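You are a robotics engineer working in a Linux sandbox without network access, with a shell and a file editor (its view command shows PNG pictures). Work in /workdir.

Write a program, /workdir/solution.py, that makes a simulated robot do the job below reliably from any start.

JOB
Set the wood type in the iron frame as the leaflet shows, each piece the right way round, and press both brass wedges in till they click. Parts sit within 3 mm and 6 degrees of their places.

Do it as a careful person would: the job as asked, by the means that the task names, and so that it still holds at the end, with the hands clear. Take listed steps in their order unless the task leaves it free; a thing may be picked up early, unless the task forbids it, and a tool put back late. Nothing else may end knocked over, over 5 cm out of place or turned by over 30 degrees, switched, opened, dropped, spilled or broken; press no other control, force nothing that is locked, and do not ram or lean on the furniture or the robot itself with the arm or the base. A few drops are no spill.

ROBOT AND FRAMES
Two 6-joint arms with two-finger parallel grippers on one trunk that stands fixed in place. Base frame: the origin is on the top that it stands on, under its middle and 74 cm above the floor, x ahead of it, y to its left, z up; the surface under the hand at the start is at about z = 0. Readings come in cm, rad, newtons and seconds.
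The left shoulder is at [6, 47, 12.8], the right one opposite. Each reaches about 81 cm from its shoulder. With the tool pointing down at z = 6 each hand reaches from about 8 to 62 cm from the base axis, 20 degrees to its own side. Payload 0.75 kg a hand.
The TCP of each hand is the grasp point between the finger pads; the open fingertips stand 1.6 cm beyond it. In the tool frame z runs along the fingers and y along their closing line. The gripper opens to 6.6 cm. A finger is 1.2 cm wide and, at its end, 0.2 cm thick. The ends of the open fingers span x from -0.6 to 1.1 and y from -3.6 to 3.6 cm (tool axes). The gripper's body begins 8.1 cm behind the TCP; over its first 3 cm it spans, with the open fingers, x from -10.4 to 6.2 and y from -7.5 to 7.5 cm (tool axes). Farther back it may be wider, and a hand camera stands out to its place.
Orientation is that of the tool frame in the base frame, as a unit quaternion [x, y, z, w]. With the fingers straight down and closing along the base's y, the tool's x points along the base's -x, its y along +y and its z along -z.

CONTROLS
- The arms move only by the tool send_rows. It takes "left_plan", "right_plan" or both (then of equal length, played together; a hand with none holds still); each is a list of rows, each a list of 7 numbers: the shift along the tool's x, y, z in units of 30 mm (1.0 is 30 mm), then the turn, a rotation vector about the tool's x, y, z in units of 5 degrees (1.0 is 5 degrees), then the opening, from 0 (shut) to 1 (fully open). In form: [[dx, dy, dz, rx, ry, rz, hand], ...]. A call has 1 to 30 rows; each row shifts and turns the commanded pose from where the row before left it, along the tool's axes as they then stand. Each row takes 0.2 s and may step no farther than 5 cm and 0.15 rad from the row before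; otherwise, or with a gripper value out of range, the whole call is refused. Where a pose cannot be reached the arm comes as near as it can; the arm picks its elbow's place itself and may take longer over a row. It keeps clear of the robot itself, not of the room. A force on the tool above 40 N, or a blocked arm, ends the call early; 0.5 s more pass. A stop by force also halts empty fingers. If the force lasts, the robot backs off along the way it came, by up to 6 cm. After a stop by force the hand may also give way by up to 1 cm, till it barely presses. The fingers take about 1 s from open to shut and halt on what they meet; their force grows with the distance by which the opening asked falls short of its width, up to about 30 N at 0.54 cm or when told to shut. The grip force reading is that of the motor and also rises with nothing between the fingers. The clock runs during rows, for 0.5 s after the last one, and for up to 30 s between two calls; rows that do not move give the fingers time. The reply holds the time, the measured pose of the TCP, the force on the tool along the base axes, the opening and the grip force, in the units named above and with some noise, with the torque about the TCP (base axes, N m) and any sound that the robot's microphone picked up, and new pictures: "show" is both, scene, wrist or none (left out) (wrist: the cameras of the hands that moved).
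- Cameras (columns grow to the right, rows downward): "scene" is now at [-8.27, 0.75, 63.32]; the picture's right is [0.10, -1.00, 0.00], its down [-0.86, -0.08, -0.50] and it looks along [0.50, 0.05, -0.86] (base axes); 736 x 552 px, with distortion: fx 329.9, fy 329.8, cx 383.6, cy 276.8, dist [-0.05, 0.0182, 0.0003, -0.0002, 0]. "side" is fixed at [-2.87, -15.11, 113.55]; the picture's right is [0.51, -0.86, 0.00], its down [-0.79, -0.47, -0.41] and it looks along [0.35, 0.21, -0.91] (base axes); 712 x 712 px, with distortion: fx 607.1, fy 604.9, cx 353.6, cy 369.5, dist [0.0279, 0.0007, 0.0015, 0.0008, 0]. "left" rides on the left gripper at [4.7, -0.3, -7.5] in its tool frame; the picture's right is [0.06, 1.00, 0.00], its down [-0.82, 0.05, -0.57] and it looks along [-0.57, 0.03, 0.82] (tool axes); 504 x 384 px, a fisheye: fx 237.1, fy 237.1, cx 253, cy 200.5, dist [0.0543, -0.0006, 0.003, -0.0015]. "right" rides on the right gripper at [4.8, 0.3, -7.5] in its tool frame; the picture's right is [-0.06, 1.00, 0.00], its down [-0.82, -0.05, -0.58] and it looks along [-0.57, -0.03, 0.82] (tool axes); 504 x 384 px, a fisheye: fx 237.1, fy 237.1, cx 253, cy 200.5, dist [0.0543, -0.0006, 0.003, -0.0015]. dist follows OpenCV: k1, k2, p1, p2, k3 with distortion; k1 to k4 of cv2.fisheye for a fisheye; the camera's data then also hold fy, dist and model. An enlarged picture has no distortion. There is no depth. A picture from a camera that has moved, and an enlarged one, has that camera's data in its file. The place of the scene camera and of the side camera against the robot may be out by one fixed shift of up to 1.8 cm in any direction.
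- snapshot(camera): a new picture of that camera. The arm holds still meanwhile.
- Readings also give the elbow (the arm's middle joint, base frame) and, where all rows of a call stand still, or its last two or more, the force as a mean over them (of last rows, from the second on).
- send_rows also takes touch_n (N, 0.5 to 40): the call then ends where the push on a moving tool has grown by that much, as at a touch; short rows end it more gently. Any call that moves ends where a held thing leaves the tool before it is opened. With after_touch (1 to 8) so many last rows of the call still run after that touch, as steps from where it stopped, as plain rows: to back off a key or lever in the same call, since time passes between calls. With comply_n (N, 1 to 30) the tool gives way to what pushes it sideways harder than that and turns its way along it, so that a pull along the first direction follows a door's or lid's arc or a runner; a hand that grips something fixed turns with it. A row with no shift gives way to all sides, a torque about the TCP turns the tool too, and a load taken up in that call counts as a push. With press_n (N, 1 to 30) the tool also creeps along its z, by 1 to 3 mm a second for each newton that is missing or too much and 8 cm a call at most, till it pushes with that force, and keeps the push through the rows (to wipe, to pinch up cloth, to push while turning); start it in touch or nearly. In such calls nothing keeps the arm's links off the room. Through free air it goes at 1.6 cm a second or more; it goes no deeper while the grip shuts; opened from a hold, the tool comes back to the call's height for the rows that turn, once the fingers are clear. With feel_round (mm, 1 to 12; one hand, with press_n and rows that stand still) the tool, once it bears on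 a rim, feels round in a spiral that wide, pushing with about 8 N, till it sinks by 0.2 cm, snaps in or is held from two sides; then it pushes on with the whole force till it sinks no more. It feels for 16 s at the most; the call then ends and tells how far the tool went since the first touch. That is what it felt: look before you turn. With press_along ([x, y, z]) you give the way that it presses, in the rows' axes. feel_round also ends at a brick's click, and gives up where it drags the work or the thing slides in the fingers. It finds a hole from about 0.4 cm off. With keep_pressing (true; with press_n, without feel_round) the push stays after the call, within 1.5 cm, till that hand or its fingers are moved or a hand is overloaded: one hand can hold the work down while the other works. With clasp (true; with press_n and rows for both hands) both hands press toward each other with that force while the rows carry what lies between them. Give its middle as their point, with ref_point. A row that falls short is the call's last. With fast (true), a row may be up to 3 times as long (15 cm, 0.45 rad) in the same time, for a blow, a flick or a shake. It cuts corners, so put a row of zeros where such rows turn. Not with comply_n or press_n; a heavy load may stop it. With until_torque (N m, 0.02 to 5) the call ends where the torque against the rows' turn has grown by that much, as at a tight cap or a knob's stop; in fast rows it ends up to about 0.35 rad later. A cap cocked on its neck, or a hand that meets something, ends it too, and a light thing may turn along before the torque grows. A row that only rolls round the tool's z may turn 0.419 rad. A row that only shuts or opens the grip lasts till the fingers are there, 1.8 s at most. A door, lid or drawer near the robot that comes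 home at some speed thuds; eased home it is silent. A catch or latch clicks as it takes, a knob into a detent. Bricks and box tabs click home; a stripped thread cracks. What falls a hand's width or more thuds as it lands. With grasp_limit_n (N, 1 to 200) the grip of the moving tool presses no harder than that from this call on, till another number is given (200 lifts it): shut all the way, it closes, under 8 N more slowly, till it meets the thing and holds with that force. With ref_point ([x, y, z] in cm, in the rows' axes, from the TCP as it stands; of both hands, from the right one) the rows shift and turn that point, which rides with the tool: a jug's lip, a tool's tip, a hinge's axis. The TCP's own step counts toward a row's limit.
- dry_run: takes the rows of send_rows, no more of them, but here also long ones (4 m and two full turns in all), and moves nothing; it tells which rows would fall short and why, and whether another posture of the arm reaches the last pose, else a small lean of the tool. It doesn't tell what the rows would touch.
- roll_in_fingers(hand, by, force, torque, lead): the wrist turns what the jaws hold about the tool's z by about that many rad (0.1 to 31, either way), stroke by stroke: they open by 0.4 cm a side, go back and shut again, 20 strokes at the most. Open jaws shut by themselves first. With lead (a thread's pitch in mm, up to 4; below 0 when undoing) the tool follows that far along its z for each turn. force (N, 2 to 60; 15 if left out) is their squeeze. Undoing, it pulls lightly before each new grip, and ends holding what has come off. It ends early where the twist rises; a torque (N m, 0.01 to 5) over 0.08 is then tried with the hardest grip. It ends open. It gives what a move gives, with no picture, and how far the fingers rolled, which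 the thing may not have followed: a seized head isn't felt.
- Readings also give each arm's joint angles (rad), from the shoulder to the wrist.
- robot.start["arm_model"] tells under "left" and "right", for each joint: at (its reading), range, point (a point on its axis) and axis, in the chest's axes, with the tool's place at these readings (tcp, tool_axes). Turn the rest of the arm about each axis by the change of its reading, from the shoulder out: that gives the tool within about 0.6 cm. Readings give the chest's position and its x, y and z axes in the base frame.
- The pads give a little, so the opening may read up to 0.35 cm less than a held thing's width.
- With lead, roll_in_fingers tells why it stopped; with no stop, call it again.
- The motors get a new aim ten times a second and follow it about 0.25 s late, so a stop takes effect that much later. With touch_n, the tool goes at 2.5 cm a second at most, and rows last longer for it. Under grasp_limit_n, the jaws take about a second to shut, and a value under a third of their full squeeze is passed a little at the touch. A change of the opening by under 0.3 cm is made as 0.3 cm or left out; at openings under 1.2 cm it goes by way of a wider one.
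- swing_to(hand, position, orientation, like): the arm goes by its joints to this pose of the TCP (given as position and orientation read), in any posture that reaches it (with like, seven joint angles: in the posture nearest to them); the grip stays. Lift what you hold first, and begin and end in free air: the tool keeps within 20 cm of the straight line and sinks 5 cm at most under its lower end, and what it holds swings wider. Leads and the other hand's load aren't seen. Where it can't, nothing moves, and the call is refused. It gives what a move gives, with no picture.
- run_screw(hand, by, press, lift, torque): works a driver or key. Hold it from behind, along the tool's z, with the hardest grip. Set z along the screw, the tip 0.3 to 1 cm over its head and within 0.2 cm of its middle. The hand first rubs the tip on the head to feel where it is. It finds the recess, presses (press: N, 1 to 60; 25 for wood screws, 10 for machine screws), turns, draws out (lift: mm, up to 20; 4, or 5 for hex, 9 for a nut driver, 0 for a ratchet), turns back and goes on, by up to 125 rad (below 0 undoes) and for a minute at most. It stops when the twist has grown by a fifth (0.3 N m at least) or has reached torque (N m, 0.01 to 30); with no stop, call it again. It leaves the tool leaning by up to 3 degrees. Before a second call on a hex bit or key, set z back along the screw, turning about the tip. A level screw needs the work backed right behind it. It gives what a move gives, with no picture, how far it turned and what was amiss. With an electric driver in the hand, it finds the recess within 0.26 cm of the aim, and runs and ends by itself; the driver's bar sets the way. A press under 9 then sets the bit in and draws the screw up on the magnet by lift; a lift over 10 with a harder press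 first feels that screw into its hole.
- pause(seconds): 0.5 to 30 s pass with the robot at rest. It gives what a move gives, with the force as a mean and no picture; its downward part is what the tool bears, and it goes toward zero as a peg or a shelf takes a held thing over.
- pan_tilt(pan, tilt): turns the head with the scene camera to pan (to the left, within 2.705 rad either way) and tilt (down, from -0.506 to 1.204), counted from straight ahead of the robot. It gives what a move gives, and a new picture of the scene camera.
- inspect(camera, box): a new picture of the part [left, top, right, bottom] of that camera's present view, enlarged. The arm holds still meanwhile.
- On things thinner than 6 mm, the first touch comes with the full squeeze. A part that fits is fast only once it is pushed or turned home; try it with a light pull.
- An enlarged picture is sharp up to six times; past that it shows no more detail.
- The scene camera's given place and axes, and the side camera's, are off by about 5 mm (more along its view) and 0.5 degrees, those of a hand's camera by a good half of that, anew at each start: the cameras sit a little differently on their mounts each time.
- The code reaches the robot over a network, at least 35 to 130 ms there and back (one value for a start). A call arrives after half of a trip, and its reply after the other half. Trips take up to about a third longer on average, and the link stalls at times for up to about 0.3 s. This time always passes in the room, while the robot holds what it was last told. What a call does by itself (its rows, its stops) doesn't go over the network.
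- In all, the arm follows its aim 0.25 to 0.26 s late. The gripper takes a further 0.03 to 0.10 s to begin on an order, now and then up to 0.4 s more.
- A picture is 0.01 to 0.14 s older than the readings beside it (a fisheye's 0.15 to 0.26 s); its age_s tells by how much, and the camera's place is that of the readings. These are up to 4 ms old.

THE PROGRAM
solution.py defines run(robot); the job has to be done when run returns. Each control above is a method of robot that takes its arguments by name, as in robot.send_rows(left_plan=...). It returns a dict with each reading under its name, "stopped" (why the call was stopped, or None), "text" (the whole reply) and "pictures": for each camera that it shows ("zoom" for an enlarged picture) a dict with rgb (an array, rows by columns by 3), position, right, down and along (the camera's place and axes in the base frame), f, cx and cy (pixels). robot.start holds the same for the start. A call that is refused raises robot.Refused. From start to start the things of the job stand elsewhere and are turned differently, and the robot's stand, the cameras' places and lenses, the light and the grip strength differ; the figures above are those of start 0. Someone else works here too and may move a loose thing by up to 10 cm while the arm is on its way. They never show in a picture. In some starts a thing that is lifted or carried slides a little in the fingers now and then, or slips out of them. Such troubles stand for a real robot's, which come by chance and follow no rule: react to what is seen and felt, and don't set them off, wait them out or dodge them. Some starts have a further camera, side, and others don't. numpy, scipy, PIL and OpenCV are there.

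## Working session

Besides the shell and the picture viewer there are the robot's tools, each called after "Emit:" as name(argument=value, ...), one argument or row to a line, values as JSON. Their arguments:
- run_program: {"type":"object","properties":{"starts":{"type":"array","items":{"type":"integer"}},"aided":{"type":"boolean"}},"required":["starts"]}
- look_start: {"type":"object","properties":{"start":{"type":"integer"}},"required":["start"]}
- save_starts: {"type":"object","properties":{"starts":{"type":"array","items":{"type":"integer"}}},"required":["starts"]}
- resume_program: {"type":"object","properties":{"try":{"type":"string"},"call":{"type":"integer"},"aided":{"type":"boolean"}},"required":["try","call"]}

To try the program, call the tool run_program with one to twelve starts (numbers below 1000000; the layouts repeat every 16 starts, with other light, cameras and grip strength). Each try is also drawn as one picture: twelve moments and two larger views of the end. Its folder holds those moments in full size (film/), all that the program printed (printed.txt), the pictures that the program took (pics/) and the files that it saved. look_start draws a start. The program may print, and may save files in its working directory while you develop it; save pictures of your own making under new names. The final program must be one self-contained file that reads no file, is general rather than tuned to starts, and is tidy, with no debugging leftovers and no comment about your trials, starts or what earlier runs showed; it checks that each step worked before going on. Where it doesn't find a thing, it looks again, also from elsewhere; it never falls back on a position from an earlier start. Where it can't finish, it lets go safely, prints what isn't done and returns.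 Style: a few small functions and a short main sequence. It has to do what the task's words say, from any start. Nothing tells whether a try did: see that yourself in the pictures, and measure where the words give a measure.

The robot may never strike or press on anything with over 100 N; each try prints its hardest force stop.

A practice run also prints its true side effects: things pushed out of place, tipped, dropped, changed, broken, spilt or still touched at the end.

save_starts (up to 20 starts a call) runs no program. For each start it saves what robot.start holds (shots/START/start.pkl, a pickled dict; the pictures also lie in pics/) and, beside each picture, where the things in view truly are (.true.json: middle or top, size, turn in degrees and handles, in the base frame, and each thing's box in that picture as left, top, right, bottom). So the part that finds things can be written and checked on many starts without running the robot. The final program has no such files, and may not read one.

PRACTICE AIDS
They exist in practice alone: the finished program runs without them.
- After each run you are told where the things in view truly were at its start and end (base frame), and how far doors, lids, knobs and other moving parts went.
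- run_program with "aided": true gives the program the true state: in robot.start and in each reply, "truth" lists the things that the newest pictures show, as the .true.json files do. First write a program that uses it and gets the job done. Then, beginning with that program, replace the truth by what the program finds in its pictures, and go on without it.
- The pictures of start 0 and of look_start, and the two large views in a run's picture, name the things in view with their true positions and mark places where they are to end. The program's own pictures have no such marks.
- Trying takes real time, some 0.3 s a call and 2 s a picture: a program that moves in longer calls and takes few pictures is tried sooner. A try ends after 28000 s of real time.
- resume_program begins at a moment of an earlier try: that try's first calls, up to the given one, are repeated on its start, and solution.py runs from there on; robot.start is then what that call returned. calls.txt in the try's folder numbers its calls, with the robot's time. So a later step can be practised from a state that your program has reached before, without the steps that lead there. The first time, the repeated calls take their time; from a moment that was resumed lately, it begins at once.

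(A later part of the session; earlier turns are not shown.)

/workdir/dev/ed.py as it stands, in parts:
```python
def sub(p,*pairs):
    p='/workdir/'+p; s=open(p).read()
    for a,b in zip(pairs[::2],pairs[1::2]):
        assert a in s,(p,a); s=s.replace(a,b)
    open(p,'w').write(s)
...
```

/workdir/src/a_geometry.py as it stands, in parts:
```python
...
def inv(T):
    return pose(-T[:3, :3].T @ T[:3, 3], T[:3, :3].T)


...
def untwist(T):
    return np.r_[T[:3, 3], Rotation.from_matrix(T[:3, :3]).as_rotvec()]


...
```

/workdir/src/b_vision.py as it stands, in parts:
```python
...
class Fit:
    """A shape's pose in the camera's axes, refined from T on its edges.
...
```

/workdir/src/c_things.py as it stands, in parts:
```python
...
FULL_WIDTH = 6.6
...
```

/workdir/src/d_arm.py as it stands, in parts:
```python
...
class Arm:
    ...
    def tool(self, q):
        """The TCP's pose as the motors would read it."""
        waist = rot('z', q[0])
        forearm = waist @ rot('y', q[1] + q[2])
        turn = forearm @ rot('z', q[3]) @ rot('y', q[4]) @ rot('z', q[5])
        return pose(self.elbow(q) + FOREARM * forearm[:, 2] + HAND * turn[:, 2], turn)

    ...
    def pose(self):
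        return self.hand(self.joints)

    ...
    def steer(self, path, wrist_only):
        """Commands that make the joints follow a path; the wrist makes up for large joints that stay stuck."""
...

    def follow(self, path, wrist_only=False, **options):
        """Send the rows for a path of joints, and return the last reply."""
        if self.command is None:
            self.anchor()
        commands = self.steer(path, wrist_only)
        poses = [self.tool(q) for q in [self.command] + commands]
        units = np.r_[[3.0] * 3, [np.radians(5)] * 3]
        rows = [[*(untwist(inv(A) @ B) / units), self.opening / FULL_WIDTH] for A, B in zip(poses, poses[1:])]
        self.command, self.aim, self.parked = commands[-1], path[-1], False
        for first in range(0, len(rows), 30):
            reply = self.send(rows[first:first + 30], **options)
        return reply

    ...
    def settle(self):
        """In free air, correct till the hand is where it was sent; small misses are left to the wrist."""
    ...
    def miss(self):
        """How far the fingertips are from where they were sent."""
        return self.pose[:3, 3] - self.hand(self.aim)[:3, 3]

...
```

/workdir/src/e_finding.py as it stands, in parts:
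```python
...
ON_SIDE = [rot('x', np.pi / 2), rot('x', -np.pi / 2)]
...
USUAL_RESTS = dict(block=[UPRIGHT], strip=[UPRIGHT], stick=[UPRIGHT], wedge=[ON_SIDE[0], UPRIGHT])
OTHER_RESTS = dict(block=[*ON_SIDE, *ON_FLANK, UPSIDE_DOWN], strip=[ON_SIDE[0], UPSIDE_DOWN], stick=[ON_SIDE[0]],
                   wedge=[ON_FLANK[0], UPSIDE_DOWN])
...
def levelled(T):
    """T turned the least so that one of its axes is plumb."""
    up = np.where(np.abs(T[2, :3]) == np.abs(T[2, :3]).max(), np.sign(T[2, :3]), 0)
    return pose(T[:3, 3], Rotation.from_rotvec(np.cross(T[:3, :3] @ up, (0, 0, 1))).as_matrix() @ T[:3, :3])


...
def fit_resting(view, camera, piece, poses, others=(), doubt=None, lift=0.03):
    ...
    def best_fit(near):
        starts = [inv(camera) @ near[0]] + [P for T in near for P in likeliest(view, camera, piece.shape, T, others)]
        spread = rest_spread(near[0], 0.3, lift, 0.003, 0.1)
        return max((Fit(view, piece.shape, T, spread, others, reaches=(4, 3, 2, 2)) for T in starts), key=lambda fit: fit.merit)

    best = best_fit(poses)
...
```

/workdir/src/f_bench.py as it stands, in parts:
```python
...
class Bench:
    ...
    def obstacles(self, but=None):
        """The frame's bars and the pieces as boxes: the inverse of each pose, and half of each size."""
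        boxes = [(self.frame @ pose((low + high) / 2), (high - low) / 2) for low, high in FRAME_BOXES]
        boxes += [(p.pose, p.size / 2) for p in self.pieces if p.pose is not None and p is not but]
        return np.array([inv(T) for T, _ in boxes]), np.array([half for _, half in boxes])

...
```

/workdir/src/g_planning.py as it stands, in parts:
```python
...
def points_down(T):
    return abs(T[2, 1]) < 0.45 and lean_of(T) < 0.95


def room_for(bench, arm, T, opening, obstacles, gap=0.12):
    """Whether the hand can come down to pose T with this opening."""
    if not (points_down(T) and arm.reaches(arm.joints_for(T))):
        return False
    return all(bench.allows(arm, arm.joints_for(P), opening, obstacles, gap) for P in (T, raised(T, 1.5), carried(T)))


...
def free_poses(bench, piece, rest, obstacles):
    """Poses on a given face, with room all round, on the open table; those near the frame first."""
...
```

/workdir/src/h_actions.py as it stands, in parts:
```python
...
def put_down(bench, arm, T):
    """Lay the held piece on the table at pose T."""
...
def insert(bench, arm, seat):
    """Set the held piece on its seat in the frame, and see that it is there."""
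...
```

```bash
cd /workdir && cat src/h_actions.py
```

```text
# ---------------------------------------------------------------- moving about and looking

CALIBRATION_VIEWS = ((0, 0, 25), (70, 0, 21), (140, -20, 19), (30, -30, 19), (-40, 0, 17), (-90, -20, 19),
                     (-140, -20, 19), (0, 0, 17))  # the hand's turn and lean in degrees, and its distance
SEARCH_SPOTS = ((26, 64), (42, 52), (30, 30), (44, 20), (20, 8), (42, 0))  # on each arm's own side


def home(arm):
    return pose((26, arm.shoulder[1] * 0.93, 32), DOWN)


def park(bench, arm):
    """Take the arm up and aside, out of the way of the other arm and the head's view."""
    if arm.parked:
        return
    rise(arm)
    end, up = arm.joints_for(home(arm)), arm.joints_for(raised(arm.pose, max(0, 25 - arm.pose[2, 3])))
    path = None if bench.heights is None else route(bench, arm, end)
    arm.follow(path or arm.line(arm.aim, up, 3) + arm.line(up, end, 3))
    arm.parked = True


def rise(arm):
    T = arm.hand(arm.aim)
    if T[2, 3] < carry_height(arm.held) - 0.3:
        arm.glide(raised(T, carry_height(arm.held) - T[2, 3]), step=1.0)


def travel(bench, arm, T):
    for other in bench.arms:
        if other is not arm:
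            park(bench, other)
    rise(arm)
    path = route(bench, arm, arm.joints_for(T))
    if path is None:
        raise Trouble(f'the {arm.side} arm has no free way')
    arm.follow(path)
    if np.linalg.norm(arm.miss()) > 1.5:
        arm.start_afresh()
        raise Trouble(f'the {arm.side} arm did not get where it was sent')


def lower(arm, T):
    """Come down to pose T, which should be in free air."""
    if np.abs(arm.joints_for(T) - arm.aim).max() > 0.6:
        raise Trouble(f'the {arm.side} hand would have to swing round too low down')
    arm.glide(T)
    if arm.miss()[2] < 0.9:
        arm.settle()
    if arm.miss()[2] > 0.5:
        arm.start_afresh()
        raise Trouble(f'the {arm.side} hand met something on its way down')


def fit_frame(bench, arm, view, angle=0.0):
    """Fit the frame in a view from the hand that may point `angle` off; None if it can't be made out."""
    camera = arm.camera(view)
    others = view.fingers + bench.bodies(camera) + ([(arm.held.cover, inv(arm.mount) @ arm.hold)] if arm.held else [])
    if angle:
        fit = search(view, FRAME, inv(camera) @ bench.frame, angle, [20 * angle] * 3 + [1.5 * angle] * 3, others)
    else:
        fit = Fit(view, FRAME, inv(camera) @ bench.frame, [0.15] * 3 + [0.008] * 3, others, reaches=(5, 4, 3, 2, 2))
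    trace('frame', arm.side, fit.share, fit.count, untwist(inv(bench.frame) @ camera @ fit.pose) * [1, 1, 1, 57, 57, 57])  #D
    keep('frame', fit.pose)  #D
    return fit if fit.share > 0.55 and fit.count > 50 else None


def sight_frame(bench, arm, views, angle=0.0):
    """Learn the arm's errors from views of the frame."""
    for view in views:
        fit = fit_frame(bench, arm, view, angle)
        if fit:
            arm.note(view.joints, fit)
    arm.learn(bench.frame)


def sight_fingers(arm):
    """Find where the hand's camera sits from how it sees the fingertips; whether they were made out."""
    shape, expected = fingertips(arm.width), inv(arm.mount)
    view = arm.look(View(arm.robot.start['pictures'][arm.side]).box_round(apply(expected, shape.corners) * (1.15, 1.15, 1), 0.3))
    view.fingers = []
    poses = [pose(shift) @ expected for shift in product(np.arange(-1, 1.01, 0.1), np.arange(-1, 1.01, 0.1), (-0.5, 0, 0.5))]
    T = poses[Edges(view, shape, expected).scores(np.array(poses), 4).argmax()]
    fit = Fit(view, shape, T, [0.5] * 3 + [0.002] * 3, reaches=(14, 8, 5, 3, 2, 2))
    trace('fingers', arm.side, fit.share, untwist(inv(fit.pose) @ expected))  #D
    if fit.share > 0.6:
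        arm.mount = inv(fit.pose)
    return fit.share > 0.6


def hover(bench, arm, spot, yaw, lean, distance):
    """Take the hand to where its camera looks at a spot, if there is room; whether it went."""
    outward = math.atan2(*(spot - arm.shoulder)[1::-1])
    turn = rot('z', outward + np.radians(yaw)) @ DOWN @ rot('y', -np.radians(lean))
    T = pose(spot - turn @ (arm.mount[:3, 3] + distance * arm.mount[:3, 2]), turn)
    if not bench.allows(arm, arm.joints_for(T), FULL_WIDTH, bench.obstacles(), finger_gap=1.5):
        return False
    travel(bench, arm, T)
    return True


def calibrate(bench, arm):
    """Learn where the fingers truly are by looking at them and at the frame from several sides."""
    inward = (arm.shoulder - bench.frame[:3, 3]) * (1, 1, 0)
    spot, fingers_seen, views = bench.frame[:3, 3] + max(5, np.linalg.norm(inward) - 56) * unit(inward), False, []
    arm.set_fingers(4.5)
    for angles in CALIBRATION_VIEWS:
        if hover(bench, arm, spot, *angles):
            fingers_seen = fingers_seen or sight_fingers(arm)
            if fingers_seen:
                views.append(arm.look())
                sight_frame(bench, arm, views[-1:], 0.14 if len(arm.sightings) < 2 else 0.08)
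    arm.sightings = []
    sight_frame(bench, arm, views)
    if len(arm.sightings) < 4:
        raise Trouble(f'the {arm.side} hand could not make out the frame')
    arm.calibrated = True


def search_by_hand(bench):
    """Look for the pieces that the head cannot see with the hands' cameras."""
    for arm, (x, y) in product(bench.arms, SEARCH_SPOTS):
        arm.opening = FULL_WIDTH
        if bench.missing() and hover(bench, arm, np.array([x, y * np.sign(arm.shoulder[1]), 0]), 0, -15, 26):
            view = arm.look()
            for close_up in bench.scan(view, arm.camera(view)):
                bench.recognise(*close_up, [USUAL_RESTS, OTHER_RESTS], 0.6)


def sight_piece(bench, arm, piece, slide, needed=0.5, doubt=None):
    """Fit a resting piece that may be `slide` off; its pose is corrected if the fit has the share that is `needed`."""
    view, T = arm.look(), levelled(piece.pose)
    camera, places = arm.camera(view), apply(T, piece.hull)[:, :2]
    others = view.fingers + bench.bodies(camera, piece, frame=True)
    chart = Chart(view, camera, places.min(0) - slide, places.max(0) + slide, 7, level=T[2, 3])
    turns = np.arange(-4, 5) * (0.02 if piece.long else 0.08)
    slid = chart.match(piece.shape, [pose(T[:3, 3], rot('z', turn) @ T[:3, :3]) for turn in turns])[2]
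    T, fit = fit_resting(view, camera, piece, [T, slid], others, doubt, 0.15 if piece.kind in ('block', 'strip') else 0.03)
    if bench.on_stone(T[:3, 3], margin=piece.size[0] / 2) and not bench.lies_flat(piece):
        tilted, askew = fit_askew(view, camera, piece, slid, chart, others)
        trace('   askew?', fit.merit, askew.merit, untwist(inv(T) @ tilted) * [1, 1, 1, 57, 57, 57])  #D
        T, fit = (tilted, askew) if askew.merit > fit.merit + 0.05 else (T, fit)
    trace('piece', piece.name, fit.share, fit.count, fit.ends, T[:3, 3], T[:3, 3] - piece.pose[:3, 3])  #D
    keep('piece', piece.name, fit.pose)  #D
    if fit.share > needed:
        piece.pose = T
    return fit


def check_there(piece, fit, needed):
    """Only its ends tell if a long piece was moved along itself; where they don't show, the head is asked twice."""
    if fit.share <= needed or (piece.long and fit.ends < 0.15 and len(piece.failed) < 2):
        raise Trouble(f'the {piece.name} is not where it was')


def sight_held(bench, arm, view):
    """Find how the held piece now sits between the fingers; whether it was made out.

    A plain stick's slide along itself looks like a tilt, and so does a wedge's tilt like a slide."""
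    piece, wedge = arm.held, arm.held.kind == 'wedge'
    shape = piece.in_hand if abs(arm.hold[2, 2]) > 0.6 else piece.shape
    others = [] if wedge else view.fingers + bench.bodies(arm.camera(view), frame=True)
    across, gripped = np.abs(arm.hold[1, :3]).round(), inv(arm.mount) @ arm.first_hold
    plain, tilt = piece.kind == 'stick', 0 if wedge else 0.2 / piece.size[0]
    spread = np.r_[np.where(across + (plain, 0, 0), 0.04, 0.15), 0.006 + tilt * across]
    fit = Fit(view, shape, gripped, spread, others, reaches=(8, 6, 4, 2, 2))
    if fit.share < 0.7:
        shifts = product([0] if plain else np.arange(-1.5, 1.6, 0.15), np.arange(-0.3, 1, 0.15))
        turns = [0] if wedge else np.arange(-0.45, 0.46, 0.015 if piece.long else 0.075)
        slips = [inv(arm.mount) @ pose((x, 0, z), rot('y', turn)) @ arm.first_hold for (x, z), turn in product(shifts, turns)]
        scores = Edges(view, shape, gripped, others).scores(np.array(slips), 3)
        slipped = Fit(view, shape, slips[scores.argmax()], spread, others)
        trace('   slip?', fit.share, fit.count, slipped.share, slipped.count)  #D
        if slipped.count > fit.count and slipped.share > max(0.5, fit.share + 0.14):
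            fit, arm.first_hold = slipped, arm.mount @ slipped.pose
    trace('held', piece.name, fit.share, fit.count, untwist(inv(gripped) @ fit.pose) * [1, 1, 1, 57, 57, 57])  #D
    keep('held', piece.name, fit.pose)  #D
    if fit.share > 0.4:
        arm.hold = arm.mount @ fit.pose
    return fit.share > 0.4


# ---------------------------------------------------------------- handling the pieces

def pick(bench, piece, move):
    """Look at a piece from above and again from close by, take it and lift it; false if it lies another way round."""
    arm, width, before = move.arm, grip_width(piece, move.grip), piece.pose
    arm.opening, above = move.opening, carried(piece.pose @ move.grip)
    if lean_of(above) > 0.5 and bench.allows(arm, arm.joints_for(plumb(above)), arm.opening, bench.obstacles()):
        above = plumb(above)
    travel(bench, arm, above)
    check_there(piece, sight_piece(bench, arm, piece, 2.5, doubt=0.15), 0.5)
    if (piece.pose[:3, :3] * before[:3, :3]).sum() < 2.5:
        return False
    leaning = lean_of(piece.pose @ move.grip) > lean_of(above) + 0.1
    if leaning:
        travel(bench, arm, carried(piece.pose @ move.grip))
    lower(arm, raised(piece.pose @ move.grip, 1.4))
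    check_there(piece, sight_piece(bench, arm, piece, 0.8, needed=0.7 if leaning else 0.5), 0.35 if leaning else 0.5)
    lower(arm, piece.pose @ move.grip)
    hold = inv(arm.pose) @ piece.pose
    arm.set_fingers(0)
    trace('gripped', piece.name, arm.width, width, untwist(hold @ move.grip) * [1, 1, 1, 57, 57, 57])  #D
    if not width - 0.5 < arm.width < width + 0.25:
        arm.set_fingers(move.opening)
        raise Trouble(f'the fingers missed the {piece.name}')
    arm.hold = arm.first_hold = pose(hold[:3, 3] * (1, 0, 1), inv(move.grip)[:3, :3])
    arm.held, piece.pose = piece, None
    rise(arm)
    return True


def let_go(arm, spare):
    piece = arm.held
    piece.pose, arm.held = levelled(arm.pose @ arm.hold), None
    arm.set_fingers(arm.width + spare)
    arm.aim = arm.joints


def set_down(arm):
    """Lower the held piece straight down till it rests on the table or on something else, and let go."""
    while arm.held:
        foot = apply(arm.hand(arm.aim) @ arm.hold, arm.held.shape.corners)[:, 2].min()
        if foot < -0.05 or arm.miss()[2] > 0.5:
            return let_go(arm, 1.2)
        arm.glide(raised(arm.hand(arm.aim), -min(0.5, foot + 0.1)), step=0.3)


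def put_down(bench, arm, T):
    """Lay the held piece on the table at pose T."""
    travel(bench, arm, carried(T @ inv(arm.hold), arm.held))
    sight_held(bench, arm, arm.look())
    lower(arm, raised(T @ inv(arm.hold), 0.8))
    set_down(arm)
    rise(arm)


def lay_aside(bench, arm):
    """Put down what the hand holds, if it still does."""
    piece = arm.held
    if piece is None:
        return
    arm.set_fingers(0)
    if arm.width < grip_width(piece, inv(arm.hold)) - 0.6:
        arm.held = None
        return
    rise(arm)
    obstacles = bench.obstacles()
    for T in free_poses(bench, piece, levelled(arm.pose @ arm.hold)[:3, :3], obstacles):
        if room_for(bench, arm, T @ inv(arm.hold), arm.width + 1.2, obstacles):
            return put_down(bench, arm, T)
    raise Trouble(f'there is no room to put the {piece.name} down')


def on_the_way(piece, seat, way, forward, aside, height, tilt=0.0):
    """A pose of a piece near its seat: shifted along itself (`way` tells which end leads), aside, raised and tilted."""
    turn = Rotation.from_rotvec(way * tilt * piece.goal[:3, 1]).as_matrix() @ seat[:3, :3]
    foot = seat[:3, 3] * (1, 1, 0) + way * forward * piece.goal[:3, 0] + (0, aside, height)
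    return pose(foot, turn) @ pose((0, 0, piece.size[2] / 2))


def entry(piece, seat, way):
    """The steps, for `on_the_way`, that lead a piece to its seat: first in free air, then along the walls.

    A piece that fits closely between two walls goes in with one end first, is slid to that wall and levelled."""
    if piece.kind == 'block':
        gap = way * min(0.6, (HALF_X - seat[0, 3] - piece.size[0] / 2) / 2)
        return [(gap, 0, TYPE_HEIGHT + 0.5), (gap, 0, WALL + 0.35)], [(gap, 0, 0.25), (-0.25 * way, 0, 0.25)]
    if piece.kind == 'wedge':
        tilt = math.asin(1.1 / piece.size[0])
        return ([(-0.45, 0, TYPE_HEIGHT + 0.9, tilt), (-0.45, 0, WALL + 0.9, tilt)],
                [(-0.45, 0, WALL, tilt), (0.35, 0, WALL, tilt), (0.3, 0, WALL - 0.55), (0.1, 0, 0.5)])
    aside = -np.sign(seat[1, 3]) if abs(seat[1, 3]) > 3 else 0
    return ([(-1.5, aside, WALL + 1.9, 0.1)],
            [(-1.5, aside, 1.15, 0.1), (0.45, aside, 0.4), (0, aside, 0.2), (0, -0.2 * aside, 0.15), (0, -0.1 * aside, -0.05)])


def feel_for_wall(bench, arm, T, forward):
    """Slide the held piece on from pose T, 1.5 cm short of a wall, till it stops; that tells how it sits in the hand."""
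    for distance in np.arange(1.0, 3.6, 0.5):
        arm.glide(pose(distance * forward) @ T @ inv(arm.hold), step=0.4)
        lag = -arm.miss() @ forward
        trace('   wall?', distance, lag, arm.force)  #D
        if lag > 0.42:
            arm.hold = arm.first_hold = inv(arm.pose) @ pose((1.5 - distance + lag) * forward) @ arm.pose @ arm.hold
            return
    raise Trouble(f'the {arm.held.name} did not meet the wall of the frame')


def try_entry(bench, arm, seat, way):
    """Lead the held piece into the frame; whether it got down to its seat."""
    piece = arm.held
    free, touching = ([bench.frame @ on_the_way(piece, seat, way, *step) for step in steps] for steps in entry(piece, seat, way))
    travel(bench, arm, carried(free[0] @ inv(arm.hold), piece))
    if not sight_held(bench, arm, arm.look()):
        raise Trouble(f'the {piece.name} cannot be made out in the hand')
    lower(arm, free[0] @ inv(arm.hold))
    view = arm.look()
    sight_held(bench, arm, view)
    sight_frame(bench, arm, [view])
    for T in free:
        lower(arm, T @ inv(arm.hold))
    for T in touching:
        arm.glide(T @ inv(arm.hold), step=0.4)
        trace('touch', untwist(inv(T) @ arm.pose @ arm.hold)[3:] * 57, (inv(bench.frame) @ arm.pose @ arm.hold)[:3, 3] - seat[:3, 3], 'aim', (inv(bench.frame) @ T)[:3, 3] - seat[:3, 3], arm.force, arm.joints[2])  #D
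        truth(bench, arm, piece)  #D
        if piece.long and T is touching[0]:
            feel_for_wall(bench, arm, T, way * bench.frame[:3, 0])
    height = (inv(bench.frame) @ arm.pose @ arm.hold)[2, 3] - piece.goal[2, 3]
    return height < dict(wedge=1.1, block=0.7).get(piece.kind, 0.45)


def insert(bench, arm, seat):
    """Set the held piece on its seat in the frame, and see that it is there."""
    piece = arm.held
    way = np.sign((piece.goal[:3, 0] @ (seat @ inv(arm.hold))[:3, :3]) @ (-1, 1, 0))
    if not any(try_entry(bench, arm, seat, way * end) for end in (1, -1, 1)):
        raise Trouble(f'the {piece.name} does not go into the frame')
    let_go(arm, 0.6)
    piece.pose[2, 3] = STONE_TOP + piece.goal[2, 3]
    rise(arm)
    seen = sight_piece(bench, arm, piece, 1.2, needed=0.35).share > 0.35
    trace('in frame', piece.name, untwist(inv(piece.goal) @ inv(bench.frame) @ piece.pose) * [1, 1, 1, 57, 57, 57])  #D
    truth(bench, arm, piece)  #D
    if not (seen and bench.is_set(piece)):
        raise Trouble(f'the {piece.name} was not seen in its place')


def bare_hand(bench, poses):
    """The arm and the half turn about z with which shut fingers best reach poses given in the frame's axes."""
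    choices = []
    for arm, turn, lean in product(bench.arms, (np.eye(4), HALF_TURN), np.radians([0, 10, 20])):
        outward = unit((bench.frame[:3, 3] - arm.shoulder) * (1, 1, 0))
        tipped = Rotation.from_rotvec(lean * np.cross(outward, (0, 0, 1))).as_matrix()
        hands = [pose((bench.frame @ T)[:3, 3], tipped @ (bench.frame @ T @ turn)[:3, :3]) for T in poses]
        joints = [arm.joints_for(T) for T in hands + [carried(hands[0])]]
        if all(arm.reaches(q) and bench.allows(arm, q, 0, bench.obstacles(), finger_gap=-2) for q in joints):
            choices.append((strain(arm, hands[0]) + 0.3 * arm.parked + 0.05 * abs(joints[0][5] - arm.aim[5]), arm, hands))
    if not choices:
        raise Trouble('no hand reaches into the frame')
    return min(choices, key=lambda choice: choice[0])[1:]


def reach_in(bench, points, way):
    """Bring shut fingers, closing along `way`, over the first of some points in the frame; the hand's poses at them."""
    arm, hands = bare_hand(bench, [grip_pose(point, way, (0, 0, -1)) for point in points])
    arm.opening = 0.0
    travel(bench, arm, carried(hands[0]))
    sight_frame(bench, arm, [arm.look()])
    return arm, hands


def push(bench, pieces, start, end):
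    """Close pieces up by pushing them along the stone, with shut fingertips, from one point of the frame to another."""
    save_state(bench)  #D
    step = (start, *(piece.moves for piece in pieces))
    if step in bench.done:
        return
    start, end = np.array(start), np.array(end)
    way = unit((end - start) * (1, 1, 0))
    arm, (above, first, last, back) = reach_in(bench, [(*start[:2], TYPE_HEIGHT + 0.3), start, end, end - 0.5 * way], way)
    lower(arm, above)
    lower(arm, raised(first, 0.6))
    arm.glide(first, last, step=0.3)
    short = (end - (inv(bench.frame) @ arm.pose)[:3, 3]) @ way
    trace('pushed', (inv(bench.frame) @ arm.pose)[:3, 3], end, arm.force, short)  #D
    arm.glide(back, step=0.3)
    rise(arm)
    if short > 0.85:
        raise Trouble(f'the {pieces[0].name} does not close up')
    bench.done.add(step)
    for piece in pieces:
        piece.pose = bench.frame @ piece.goal
        truth(bench, arm, piece)  #D


def bear_down(bench, arm, wedge):
    """From just above a wedge, press harder and harder; whether it clicked, and where the fingertips got to."""
    arm.heard, down = [], arm.pose[2, :3] * -1
    for force in (6, 14, 21, 28):
        arm.send([[0] * 7] * 12, press_n=force, press_along=list(down))
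        tips = (inv(bench.frame) @ arm.pose)[:3, 3]
        trace('press', force, tips, arm.force, arm.heard)  #D
        clicked = any(word in sound for sound in arm.heard for word in ('snap', 'click'))
        if clicked or tips[2] > wedge.size[2] + 0.5:
            break
    arm.send([[*(-0.3 * down), 0, 0, 0, 0]] * 4)
    arm.start_afresh()
    return clicked, tips


def press(bench, wedge):
    """Press a wedge down till it clicks; as the arm gives way sideways under the load, later tries allow for that."""
    save_state(bench)  #D
    if wedge.name in bench.done:
        return
    arm, (above,) = reach_in(bench, [(*wedge.goal[:2, 3], wedge.size[2] + 0.8)], wedge.goal[:3, 1])
    for _ in range(3):
        lower(arm, above)
        clicked, tips = bear_down(bench, arm, wedge)
        truth(bench, arm, wedge)  #D
        if clicked:
            bench.done.add(wedge.name)
            return rise(arm)
        if tips[2] > wedge.size[2] + 0.5:
            break
        above = pose(bench.frame[:3, :2] @ np.clip(wedge.goal[:2, 3] - tips[:2], -0.25, 0.25)) @ above
    rise(arm)
    wedge.pose = None
    raise Trouble(f'the {wedge.name} did not click')


# ---------------------------------------------------------------- the job

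def set_piece(bench, piece):
    """Bring a piece into the frame, by way of the table if it has to be turned or to change hands."""
    save_state(bench)  #D
    while not bench.is_set(piece):
        if piece.pose is None:
            raise Trouble(f'the {piece.name} was not found')
        if piece.moves >= MOST_MOVES:
            raise Trouble(f'the {piece.name} has been moved too often')
        move = next_move(bench, piece)
        trace('MOVE', piece.name, move.arm.side, 'final' if move.final else move.target[:3, 3], move.cost, move.opening,  #D
              np.degrees(lean_of(piece.pose @ move.grip)), np.degrees(lean_of(move.target @ move.grip)))  #D
        try:
            taken = pick(bench, piece, move)
            piece.moves += 1
            if taken:
                (insert if move.final else put_down)(bench, move.arm, move.target)
        except Trouble:
            piece.failed.append(move)
            raise


def clear_hands(bench):
    for arm in bench.arms:
        lay_aside(bench, arm)
    for arm in bench.arms:
        park(bench, arm)


def get_ready(bench):
    """Empty and park the hands, find everything, and get to know the arms."""
    clear_hands(bench)
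    if bench.heights is None:
        bench.map_table()
    bench.survey()
    for arm in bench.arms:
        if not arm.calibrated:
            calibrate(bench, arm)
            trace('errors', np.degrees(arm.errors[:6]), arm.errors[6:9], np.degrees(arm.errors[9:12]))  #D
    search_by_hand(bench)


def confirm(bench, pieces, is_right):
    """Check from the head, with the hands out of the way, that pieces are where they belong."""
    clear_hands(bench)
    bench.check_frame()
    for piece in pieces:
        if not is_right(piece):
            raise Trouble(f'the {piece.name} is not seen in its place')


def set_type(bench):
    """The leaflet's steps; those that are done already are passed over."""
    strip, far_stick, near_stick, *blocks, long_wedge, short_wedge = bench.pieces
    set_piece(bench, strip)
    set_piece(bench, far_stick)
    push(bench, [far_stick, strip], (0, -0.9, 0.7), (0, 1.9, 0.7))
    for piece in [near_stick] + blocks:
        set_piece(bench, piece)
    push(bench, [near_stick] + blocks, (0, -5.78, 1.0), (0, -4.4, 0.8))
    push(bench, blocks[::-1], (11.1, -0.2, 1.2), (10.0, -0.2, 1.2))
    confirm(bench, bench.pieces[:-2], bench.is_set)
    for wedge in (long_wedge, short_wedge):
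        set_piece(bench, wedge)
        press(bench, wedge)
    confirm(bench, bench.pieces, bench.sits_true)


def give_up(bench):
    """Leave the hands empty and clear, and say what is left to do."""
    for arm in bench.arms:
        for step in (partial(lay_aside, bench), set_down, partial(park, bench)):
            try:
                step(arm)
            except Exception as trouble:
                print(f'Trouble in clearing the {arm.side} hand: {trouble}.')
    for piece in bench.pieces:
        if not bench.sits_true(piece):
            print(f'Not done: the {piece.name} is not in its place.')
        elif piece.kind == 'wedge' and piece.name not in bench.done:
            print(f'Not done: the {piece.name} was not heard to click.')


def run(robot):
    bench, troubles = Bench(robot), Counter()
    while max(troubles.values(), default=0) < 4 and sum(troubles.values()) < 30:
        try:
            get_ready(bench)
            set_type(bench)
            return print('The type is set, and both wedges have clicked.')
        except Exception as trouble:
            print(f'Looking again, because {trouble}.')
            trace('TROUBLE', trouble)  #D
            isinstance(trouble, Trouble) or __import__('traceback').print_exc(file=__import__('sys').stdout)  #D
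            troubles[str(trouble)] += 1
    give_up(bench)
```

```bash
cd /workdir && cat dev/build.py dev/tail_base.py dev/tail_p3.py dev/replay.py dev/cases.py dev/t_brass.py dev/lib.py; ls -la dev/cases/ /tmp/rp
```

```text
import sys,glob,re
tail=sys.argv[1] if len(sys.argv)>1 else 'dev'
parts=[open(f).read().rstrip()+'\n' for f in sorted(glob.glob('/workdir/src/*.py'))]
s='\n\n'.join(parts)
if tail=='final':
    s=''.join(l for l in s.splitlines(True) if not l.rstrip().endswith('#D'))
else:
    s+='\n\n'+open('/workdir/dev/tail_base.py').read()
    if tail!='dev': s+='\n\n'+open(f'/workdir/dev/tail_{tail}.py').read()
open('/workdir/solution.py','w').write(s)
compile(s,'solution.py','exec'); print('built',len(s.splitlines()),'lines')
import os
if os.path.exists('/workdir/dev/resume.txt'): os.remove('/workdir/dev/resume.txt')
if len(sys.argv)>3:
    open('/workdir/dev/resume.txt','w').write(f'/workdir/runs/{sys.argv[2]}/states.pkl'); open('/workdir/dev/resume_call.txt','w').write(sys.argv[3])
import pickle, traceback, time
_state={'t':0,'n':0,'truth':None}
def _fmt(a):
    if isinstance(a,np.ndarray): return np.array2string(a,precision=2,suppress_small=True,max_line_width=200,separator=' ').replace('\n','')
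    if isinstance(a,(float,np.floating)): return '%.2f'%a
    return str(a)
_out=open('trace.txt','w')
def trace(*a): print('[%d %.0f]'%(_state['n'],_state['t']),*map(_fmt,a),file=_out,flush=True)
class Log:
    def __init__(s,robot):
        s.r=robot; s.log=[]; s.start=robot.start; s.Refused=robot.Refused; s.add('start',{},robot.start)
    def add(s,name,kw,r):
        d={k:v for k,v in r.items() if k!='pictures'}
        d['pictures']={c:{k:v for k,v in p.items() if k!='rgb'} for c,p in r.get('pictures',{}).items()}
        s.log.append((name,kw,d)); _state['t']=r.get('t',_state['t']); _state['n']=len(s.log)-1
        if r.get('truth'): _state['truth']=r['truth']
        for k in r:
            if 'sound' in k and r[k]: trace('SOUND',r[k])
    def __getattr__(s,name):
        def f(**kw):
            r=getattr(s.r,name)(**kw); s.add(name,kw,r); return r
        return f
def truth(bench,arm,piece):
    if 'truth' not in arm.robot.start: return
    r={'truth':_state['truth']}; key=piece.name.replace(' block',' type').replace('far ','').replace('near ','').replace('diamond ','').replace(' wedge',' brass').lower()
    at=(arm.pose@arm.hold if arm.held is piece else piece.pose)[:3,3]
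    ts=sorted((t for t in r['truth'] if (' '+key) in ' '+t['name']),key=lambda t:np.linalg.norm(t['centre']-at))
    if ts: trace('   TRUE',ts[0]['name'],ts[0]['centre'],ts[0]['yaw'],'tilt',ts[0]['tilt'],'true-believed',bench.frame[:3,:3].T@(ts[0]['centre']-at))
import os
RESUME='/workdir/dev/resume.txt'
_resume=pickle.load(open(open(RESUME).read().strip(),'rb')) if os.path.exists(RESUME) else None
_saved={}
def save_state(bench):
    names=[p.name for p in bench.pieces]
    st=dict(bench={k:v for k,v in vars(bench).items() if k not in('robot','pieces','arms')},
        pieces=[{k:v for k,v in vars(p).items() if k not in('shape','cover','in_hand','failed')} for p in bench.pieces],
        arms=[{k:(v.name if k=='held' and v else v) for k,v in vars(a).items() if k!='robot'} for a in bench.arms],
        start={k:v for k,v in bench.robot.start.items() if k!='truth'})
    st['start']['pictures']={c:dict(p,rgb=np.zeros_like(p['rgb'][:,:,:3]) if 0 else p['rgb']) for c,p in st['start']['pictures'].items() if c in('left','right')}
    _saved[_state['n']+_offset]=pickle.dumps({k:v for k,v in st.items() if k!='start'}); _saved['start']=st['start']
_offset=0
if _resume:
    _n=int(open('/workdir/dev/resume_call.txt').read()); _offset=_n
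    _st=pickle.loads(_resume[_n]); _init=Bench.__init__; _ready=get_ready
    def _restore(s,robot):
        now=robot.start; robot.start=_resume['start']; _init(s,robot); vars(s).update(_st['bench'])
        for p,d in zip(s.pieces,_st['pieces']): vars(p).update({k:v for k,v in d.items() if k not in('goal','seat','hull','size')})
        for a,d in zip(s.arms,_st['arms']):
            vars(a).update(d); a.held=next((p for p in s.pieces if p.name==d['held']),None)
        if 'truth' in now: robot.start=dict(robot.start,truth=now['truth'])
    Bench.__init__=_restore
    def get_ready(bench):
        global get_ready
        get_ready=_ready
_main=globals().get('run')
_keep={}
def keep(name,*a): _keep.setdefault(name,[]).append((_state['n'],)+a)
def run(robot):
    L=Log(robot); t0=time.process_time()
    try: _main(L)
    except Exception: traceback.print_exc(file=__import__('sys').stdout)
    finally:
        pickle.dump(_saved,open('states.pkl','wb')); pickle.dump(L.log,open('log.pkl','wb')); pickle.dump(_keep,open("keep.pkl","wb")); trace('cpu',time.process_time()-t0)
# topple some pieces on purpose, then do the job
def roll_over(bench,piece,rest):
    obstacles=bench.obstacles(but=piece); holds=[]
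    for arm,grip in product(bench.arms,loose_grips(piece)):
        o=opening_for(bench,arm,piece.pose@grip,grip_width(piece,grip),obstacles)
        if o: holds.append((strain(arm,piece.pose@grip),arm,grip,o))
    holds.sort(key=lambda h:h[0])
    spots=list(islice(free_poses(bench,piece,rest,obstacles),900)); _rng.shuffle(spots)
    for T in spots:
        for c,arm,grip,o in holds:
            if room_for(bench,arm,T@grip,grip_width(piece,grip)+1.0,obstacles):
                trace('ROLL',piece.name,T[:3,3],T[2,:3]); pick(bench,piece,Move(c,arm,grip,o,T,False)); put_down(bench,arm,T); return
    print('cannot roll',piece.name)
import random
_job=_main
def _main(robot):
    global _rng,Bench
    _rng=random.Random(int(robot.start['left_position'][0]*100)); B=Bench; bench=B(robot); get_ready(bench); P=bench.pieces
    blocks=_rng.sample(P[3:11],3)
    plan=[(P[0],_rng.choice(ON_SIDE)),(blocks[0],_rng.choice(ON_FLANK)),(blocks[1],_rng.choice(ON_SIDE)),(blocks[2],_rng.choice(ON_FLANK)),(blocks[2],UPSIDE_DOWN),(_rng.choice(P[11:]),_rng.choice([UPSIDE_DOWN,UPRIGHT]))]
    for piece,rest in plan:
        try: roll_over(bench,piece,rest); print('rolled',piece.name,rest[2].round())
        except Trouble as t: print('roll failed',piece.name,t); get_ready(bench)
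    clear_hands(bench); trace('ROLLED'); Bench=lambda r:bench
    _job(robot)
"""Replay logged runs through their own solution.py and record the state before each look."""
import sys,os,glob,pickle,numpy as np
sys.path.insert(0,'/workdir/dev')
from util import load_run
class Done(BaseException): pass
class Fake:
    class Refused(Exception): pass
    def __init__(s,log): s.log=log; s.n=0; s.start=log[0][2]
    def __getattr__(s,name):
        def f(**kw):
            s.n+=1
            if s.n>=len(s.log): raise Done()
            assert s.log[s.n][0]==name,(s.n,name,s.log[s.n][0])
            return s.log[s.n][2]
        return f
def state(bench):
    return pickle.dumps(dict(bench={k:v for k,v in vars(bench).items() if k not in('robot','pieces','arms','heights')},
        pieces=[{k:v for k,v in vars(p).items() if k in('pose','moves')} for p in bench.pieces],
        arms=[{k:(v.name if k=='held' and v else v) for k,v in vars(a).items() if k not in('robot','sightings')} for a in bench.arms]))
def replay(run):
    log=load_run(run); robot=Fake(log); G={'__name__':'sol'}; os.chdir('/tmp/rp'); cases=[]
    src=open(run+'/solution.py').read(); tail=src[src.index('# topple some'):] if '# topple some' in src else ''; src=src[:src.index('import pickle, traceback')]
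    G.update(trace=lambda *a:None,keep=lambda *a:None,truth=lambda *a:None,save_state=lambda *a:None)
    exec(src,G); B={}
    def wrap(name):
        f=G[name]
        def g(bench,arm,*a,**k):
            c=dict(kind=name,n=robot.n+(name=='sight_piece'),state=state(bench),arm=arm.side,caller=sys._getframe(1).f_code.co_name,kw=k)
            if name=='sight_piece': c.update(piece=a[0].name,slide=a[1])
            r=f(bench,arm,*a,**k); c.update(result=r,after=state(bench)); cases.append(c); return r
        G[name]=g
    wrap('sight_piece'); wrap('sight_held')
    def wrapm(name):
        f=getattr(G['Bench'],name)
        def g(bench,*a,**k):
            B['b']=bench; c=dict(kind=name,n=robot.n+1,state=state(bench)); cases.append(c); r=f(bench,*a,**k); c.update(after=state(bench)); return r
        setattr(G['Bench'],name,g)
    wrapm('check_frame'); wrapm('survey')
    m=G['next_move']
    def nm(bench,piece):
        cases.append(dict(kind='next_move',n=robot.n,state=state(bench),piece=piece.name)); return m(bench,piece)
    G['next_move']=nm
    G['_main']=G['run']; exec(tail,G)
    try: G['_main'](robot)
    except (Done,Exception) as e: print('ended',type(e).__name__,str(e)[:60])
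    print(run,robot.n,len(log),len(cases))
    pickle.dump(dict(cases=cases,heights=B['b'].heights),open('/workdir/dev/cases/'+os.path.basename(run)+'.pkl','wb'))
if __name__=='__main__':
    for run in sorted(sum((glob.glob('/workdir/runs/'+a+'*') for a in sys.argv[1:]),[])): replay(run)
from lib import *
import lib,sys
class Fake:
    class Refused(Exception): pass
    def __init__(s,log,n): s.log=log; s.n=n-1; s.start=log[0][2]
    def __getattr__(s,name):
        def f(**kw):
            s.n+=1; assert s.log[s.n][0]==name,(s.n,name,s.log[s.n][0]); return s.log[s.n][2]
        return f
_pieces=leaflet_pieces(); 
import copy
lib.leaflet_pieces=lambda:[copy.copy(p) for p in _pieces]
def restore(log,c,heights=None,key='state'):
    b=Bench(Fake(log,c['n'])); st=pickle.loads(c[key]); vars(b).update(st['bench']); b.heights=heights
    for p,d in zip(b.pieces,st['pieces']): vars(p).update(d)
    for a,d in zip(b.arms,st['arms']):
        vars(a).update(d); a.held=next((p for p in b.pieces if p.name==d['held']),None); a.sightings=[1]
    b.by={p.name:p for p in b.pieces}; b.arm={a.side:a for a in b.arms}
    return b
def cases(kind,pat='*'):
    for f in sorted(sum((glob.glob(f'/workdir/dev/cases/{p}.pkl') for p in pat.split(',')),[])):
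        run=os.path.basename(f)[:-4]; D=pickle.load(open(f,'rb')); log=load_run('/workdir/runs/'+run)
        for c in D['cases']:
            if c['kind']==kind: c['heights']=D['heights']; yield run,log,c
def quiet(): lib.trace=lambda *a:None
def true_at(log,n,piece,near):
    while not log[n][2].get('truth'): n-=1
    key=piece.name.replace(' block',' type').replace('far ','').replace('near ','').replace('diamond ','').replace(' wedge',' brass').lower()
    ts=sorted((t for t in log[n][2]['truth'] if (' '+key) in ' '+t['name']),key=lambda t:np.linalg.norm(t['centre']-near))
    return ts[0] if ts else None
from cases import *
last={}
def tr(*a):
    if a[0] in('piece','held'): last['share']=a[2]
    if 'merits' in a[0]: last['m']=a[2:]
lib.trace=tr
E0=lib.Edges
def variant(k):
    class E(E0):
        def __init__(s,view,shape,T,others=(),gap=1.0,creases=False):
            super().__init__(view,shape,T,others,gap,creases); s.brass=shape.solids[0].material==BRASS
        def slopes(s,reach,pixels=None):
            a=super().slopes(reach,pixels)
            if not(k and s.brass): return a
            st=s.steps; s.steps=np.ones_like(st)/3**.5; b=np.abs(super().slopes(reach,pixels)); s.steps=st
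            return np.maximum(a,k*b)
    return E
out={k:[] for k in (0,0.3,0.6)}
for kind in ('sight_piece','sight_held'):
  for run,log,c in cases(kind,'016*,017*,020*'):
    for k in out:
        lib.Edges=variant(k); b=restore(log,c); arm=b.arm[c['arm']]; last.clear()
        if kind=='sight_piece':
            p=b.by[c['piece']]
            if p.kind!='wedge': break
            sight_piece(b,arm,p,c['slide'],**dict(c['kw'],needed=0.2)); T=p.pose; n=c['n']; tag=c['caller']+str(c['slide'])
        else:
            p=arm.held
            if p.kind!='wedge': break
            n=c['n']
            while log[n][0]!='snapshot': n-=1
            b.robot.n=n-1; view=arm.look(); sight_held(b,arm,view); T=arm.hand(view.joints)@arm.hold; tag='held'
        t=true_at(log,n,p,T[:3,3]); 
        # offset of the believed frame from the true one, which stands at round numbers
        F=b.frame[:2,3]; tf=np.array([round((F[0]-0.3)/5)*5+0.3,round(F[1]/5)*5])
        out[k].append((tag,run,n,last['share'],T[:3,3]-np.r_[F-tf,0]-t['centre'] if t else np.full(3,np.nan),last.get('m')))
pickle.dump(out,open('/tmp/brass.pkl','wb'))
for tag in ('pick2.5','pick0.8','insert1.2','held'):
    for k,o in out.items():
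        xs=[x for x in o if x[0]==tag and x[3]>0.1]; s=np.array([x[3] for x in xs]); e=np.array([x[4] for x in xs]); e0=np.array([x[4] for x,y in zip(out[0],o) if y[0]==tag and y[3]>0.1])
        d=np.linalg.norm(e[:,:2],axis=1)
        print(tag,k,len(xs),'share',np.percentile(s,[0,5,25,50]),'err',np.nanpercentile(d,[50,90,100]),'z',np.nanpercentile(e[:,2],[0,10,50,90,100]),'change',np.nanpercentile(np.linalg.norm(e-e0,axis=1),[50,90,100]), 'margin',np.percentile([x[5][0]-max(x[5][1:]) for x in xs],[0,10,50]) if tag=='pick2.5' else '')
import glob,os
for _f in sorted(glob.glob('/workdir/src/*.py')): exec(compile(open(_f).read(),_f,'exec'))
from util import *
np.set_printoptions(linewidth=200,suppress=True,precision=2)
def trace(*a): print(*a)
def keep(*a): pass
def draw(view,edges,img=None,found=None,scale=1):
    img=cv2.resize(view.rgb,None,fx=scale,fy=scale,interpolation=cv2.INTER_CUBIC) if img is None else img
    for i,p in enumerate(edges.pixels):
        c=(255,0,255) if edges.creases[i] else (0,255,0)
        q=((p+.5)*scale-.5)
        cv2.circle(img,tuple((q*16).astype(int)),12,c,-1,cv2.LINE_AA,4)
    return img
def truth(*a): pass
def save_state(*a): pass
/tmp/rp:
total 8
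drwxr-xr-x 2 agent agent 4096 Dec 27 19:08 .
drwxrwxrwt 6 root  root  4096 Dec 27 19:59 ..

dev/cases/:
total 37972
drwxr-xr-x 2 agent agent    4096 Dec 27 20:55 .
drwxr-xr-x 3 agent agent    4096 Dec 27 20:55 ..
-rw-r--r-- 1 agent agent 2268241 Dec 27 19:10 016_start5.pkl
-rw-r--r-- 1 agent agent 2526569 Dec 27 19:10 016_start6.pkl
-rw-r--r-- 1 agent agent 2205162 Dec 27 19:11 016_start7.pkl
-rw-r--r-- 1 agent agent 2332960 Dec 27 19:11 016_start8.pkl
-rw-r--r-- 1 agent agent 1961212 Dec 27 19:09 017_start10.pkl
-rw-r--r-- 1 agent agent 2482016 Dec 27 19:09 017_start11.pkl
-rw-r--r-- 1 agent agent 2433347 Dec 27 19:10 017_start12.pkl
-rw-r--r-- 1 agent agent 2372872 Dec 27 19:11 017_start13.pkl
-rw-r--r-- 1 agent agent 1984875 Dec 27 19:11 017_start14.pkl
-rw-r--r-- 1 agent agent 2392233 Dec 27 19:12 017_start15.pkl
-rw-r--r-- 1 agent agent 2350128 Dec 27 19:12 017_start17.pkl
-rw-r--r-- 1 agent agent 1211477 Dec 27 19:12 017_start9.pkl
-rw-r--r-- 1 agent agent 1624299 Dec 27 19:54 018_start10.pkl
-rw-r--r-- 1 agent agent 1435523 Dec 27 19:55 018_start14.pkl
-rw-r--r-- 1 agent agent 1525164 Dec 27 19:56 018_start9.pkl
-rw-r--r-- 1 agent agent 2962230 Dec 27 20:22 019_start10.pkl
-rw-r--r-- 1 agent agent 2349819 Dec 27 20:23 019_start14.pkl
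-rw-r--r-- 1 agent agent 2421056 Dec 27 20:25 019_start9.pkl
-rw-r--r-- 1 agent agent       0 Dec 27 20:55 020_start18.pkl
```

```bash
cd /workdir/dev && rm cases/020_start18.pkl && sed -i 's/c.update(result=r,after=state(bench)); cases.append(c); return r$/c.update(result=getattr(r,"share",r),after=state(bench)); cases.append(c); return r/' replay.py && export OMP_NUM_THREADS=1 && time python replay.py 020 2>&1 | tail -30
```

```text
Still running in the background as job /tmp/bash_jobs.1000/76abab114d0f (pid 6726).
```

```bash
cd /workdir/dev && cat > /tmp/e1.py <<'EOF'
import sys; sys.path.insert(0,'/workdir/dev')
from ed import *
sub('src/h_actions.py','''    obstacles = bench.obstacles()
    for T in free_poses(bench, piece, levelled(arm.pose @ arm.hold)[:3, :3], obstacles):
        if room_for(bench, arm, T @ inv(arm.hold), arm.width + 1.2, obstacles):
            return put_down(bench, arm, T)
''','''    obstacles = bench.obstacles()
    for rest in USUAL_RESTS[piece.kind] + ON_SIDE + OTHER_RESTS[piece.kind]:
        for T in free_poses(bench, piece, rest, obstacles) if points_down(pose(turn=rest) @ inv(arm.hold)) else ():
            if room_for(bench, arm, T @ inv(arm.hold), arm.width + 1.2, obstacles):
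                return put_down(bench, arm, T)
''','''    if arm.miss()[2] < 0.9:
        arm.settle()
''','''    if arm.miss()[2] < 0.9 or arm.force[2] < 5:
        arm.settle()
''')
sub('src/d_arm.py','''        commands = self.steer(path, wrist_only)
        poses = [self.tool(q) for q in [self.command] + commands]
        units = np.r_[[3.0] * 3, [np.radians(5)] * 3]
        rows = [[*(untwist(inv(A) @ B) / units), self.opening / FULL_WIDTH] for A, B in zip(poses, poses[1:])]
        self.command, self.aim, self.parked = commands[-1], path[-1], False
''','''        commands = [self.command] + self.steer(path, wrist_only)
        rows = [row for start, end in zip(commands, commands[1:]) for row in self.rows(start, end)]
        self.command, self.aim, self.parked = commands[-1], path[-1], False
''','''    def follow(self, path''','''    def rows(self, start, end):
        """The row that takes the command from some joints to others, or several if one would be too long."""
        step = untwist(inv(self.tool(start)) @ self.tool(end))
        if np.linalg.norm(step[:3]) > 4.8 or np.linalg.norm(step[3:]) > 0.145:
            return self.rows(start, (start + end) / 2) + self.rows((start + end) / 2, end)
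        return [[*step[:3] / 3, *step[3:] / np.radians(5), self.opening / FULL_WIDTH]]

    def follow(self, path''')
sub('src/e_finding.py','''        return max((Fit(view, piece.shape, T, spread, others, reaches=(4, 3, 2, 2)) for T in starts), key=lambda fit: fit.merit)
''','''        fits = [Fit(view, piece.shape, T, spread, others, reaches=(4, 3, 2, 2)) for T in starts]
        return max(fits, key=lambda fit: fit.merit + 0.1 * piece.long * fit.ends)
''')
EOF
python /tmp/e1.py; cat /tmp/bash_jobs.1000/76abab114d0f/stdout; ls -la cases | tail -13
```

```text
-rw-r--r-- 1 agent agent 2962230 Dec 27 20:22 019_start10.pkl
-rw-r--r-- 1 agent agent 2349819 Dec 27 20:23 019_start14.pkl
-rw-r--r-- 1 agent agent 2421056 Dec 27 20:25 019_start9.pkl
-rw-r--r-- 1 agent agent 2231964 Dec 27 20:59 020_start18.pkl
-rw-r--r-- 1 agent agent 2244083 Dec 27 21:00 020_start19.pkl
-rw-r--r-- 1 agent agent 2283719 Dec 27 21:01 020_start20.pkl
-rw-r--r-- 1 agent agent 2258439 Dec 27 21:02 020_start21.pkl
-rw-r--r-- 1 agent agent 2342293 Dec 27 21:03 020_start22.pkl
-rw-r--r-- 1 agent agent 2369311 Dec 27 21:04 020_start23.pkl
-rw-r--r-- 1 agent agent 2336407 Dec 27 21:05 020_start24.pkl
-rw-r--r-- 1 agent agent 2546707 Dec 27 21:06 020_start25.pkl
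-rw-r--r-- 1 agent agent 2227568 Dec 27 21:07 020_start26.pkl
-rw-r--r-- 1 agent agent 2367695 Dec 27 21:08 020_start27.pkl
```

```bash
cd /workdir/dev && cat /tmp/bash_jobs.1000/76abab114d0f/stdout; export OMP_NUM_THREADS=1; time python t_brass.py 2>&1 | tail -30
```

```text
  File "<string>", line 1708, in get_ready
  File "<string>", line 1701, in clear_hands
  File "<string>", line 1510, in lay_aside
  File "<string>", line 1289, in rise
  File "<string>", line 609, in glide
  File "<string>", line 571, in follow
  File "<string>", line 600, in anchor
  File "/workdir/dev/replay.py", line 13, in f
    assert s.log[s.n][0]==name,(s.n,name,s.log[s.n][0])
           ^^^^^^^^^^^^^^^^^^^
AssertionError: (574, 'swing_to', 'send_rows')
Looking again, because (576, 'send_rows', 'snapshot').
Traceback (most recent call last):
  File "<string>", line 1764, in run
  File "<string>", line 1708, in get_ready
  File "<string>", line 1701, in clear_hands
  File "<string>", line 1510, in lay_aside
  File "<string>", line 1289, in rise
  File "<string>", line 609, in glide
  File "<string>", line 578, in follow
  File "<string>", line 583, in send
  File "/workdir/dev/replay.py", line 13, in f
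    assert s.log[s.n][0]==name,(s.n,name,s.log[s.n][0])
           ^^^^^^^^^^^^^^^^^^^
AssertionError: (576, 'send_rows', 'snapshot')
Looking again, because the right arm did not get where it was sent.
Trouble in clearing the right hand: (584, 'swing_to', 'send_rows').
Trouble in clearing the right hand: (585, 'send_rows', 'snapshot').
Not done: the short wedge is not in its place.
/workdir/runs/020_start30 588 623 94
pick2.5 0 60 share [0.47 0.61 0.7  0.76] err [0.15 0.31 0.64] z [-0.14 -0.01 -0.    0.11  0.29] change [0. 0. 0.] margin [-0.06  0.04  0.12]
pick2.5 0.3 60 share [0.58 0.64 0.71 0.78] err [0.16 0.31 0.64] z [-0.14 -0.01 -0.    0.12  0.29] change [0.   0.01 0.05] margin [-0.06  0.05  0.14]
pick2.5 0.6 60 share [0.54 0.64 0.73 0.79] err [0.16 0.31 0.67] z [-0.14 -0.01 -0.    0.12  0.29] change [0.01 0.05 0.09] margin [-0.04  0.06  0.13]
pick0.8 0 57 share [0.41 0.54 0.7  0.82] err [0.22 0.49 0.74] z [-0.13 -0.05 -0.01  0.11  0.22] change [0. 0. 0.] margin 
pick0.8 0.3 57 share [0.45 0.61 0.73 0.89] err [0.22 0.49 0.74] z [-0.13 -0.05 -0.01  0.11  0.22] change [0.   0.04 0.13] margin 
pick0.8 0.6 57 share [0.52 0.64 0.78 0.9 ] err [0.22 0.49 0.74] z [-0.13 -0.05 -0.01  0.11  0.22] change [0.01 0.06 0.28] margin 
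insert1.2 0 39 share [0.57 0.69 0.74 0.78] err [0.1  0.18 0.27] z [-0.1  -0.1  -0.1  -0.09 -0.09] change [0. 0. 0.] margin 
insert1.2 0.3 39 share [0.53 0.55 0.69 0.79] err [0.1  0.16 0.35] z [-0.1  -0.1  -0.1  -0.1  -0.09] change [0.04 0.14 0.23] margin 
insert1.2 0.6 39 share [0.38 0.47 0.66 0.8 ] err [0.17 0.29 0.38] z [-0.1  -0.1  -0.1  -0.09 -0.09] change [0.18 0.24 0.25] margin 
held 0 93 share [0.37 0.6  0.68 0.75] err [0.11 0.2  0.3 ] z [-0.35 -0.02  0.11  0.31  0.41] change [0. 0. 0.] margin 
held 0.3 93 share [0.59 0.64 0.7  0.76] err [0.09 0.21 0.35] z [-0.21 -0.02  0.11  0.29  0.6 ] change [0.03 0.17 0.54] margin 
held 0.6 93 share [0.64 0.7  0.81 0.88] err [0.09 0.18 0.27] z [-0.26 -0.    0.11  0.2   0.3 ] change [0.07 0.2  0.54] margin 
real	4m45.319s
user	4m43.985s
sys	0m2.808s
```

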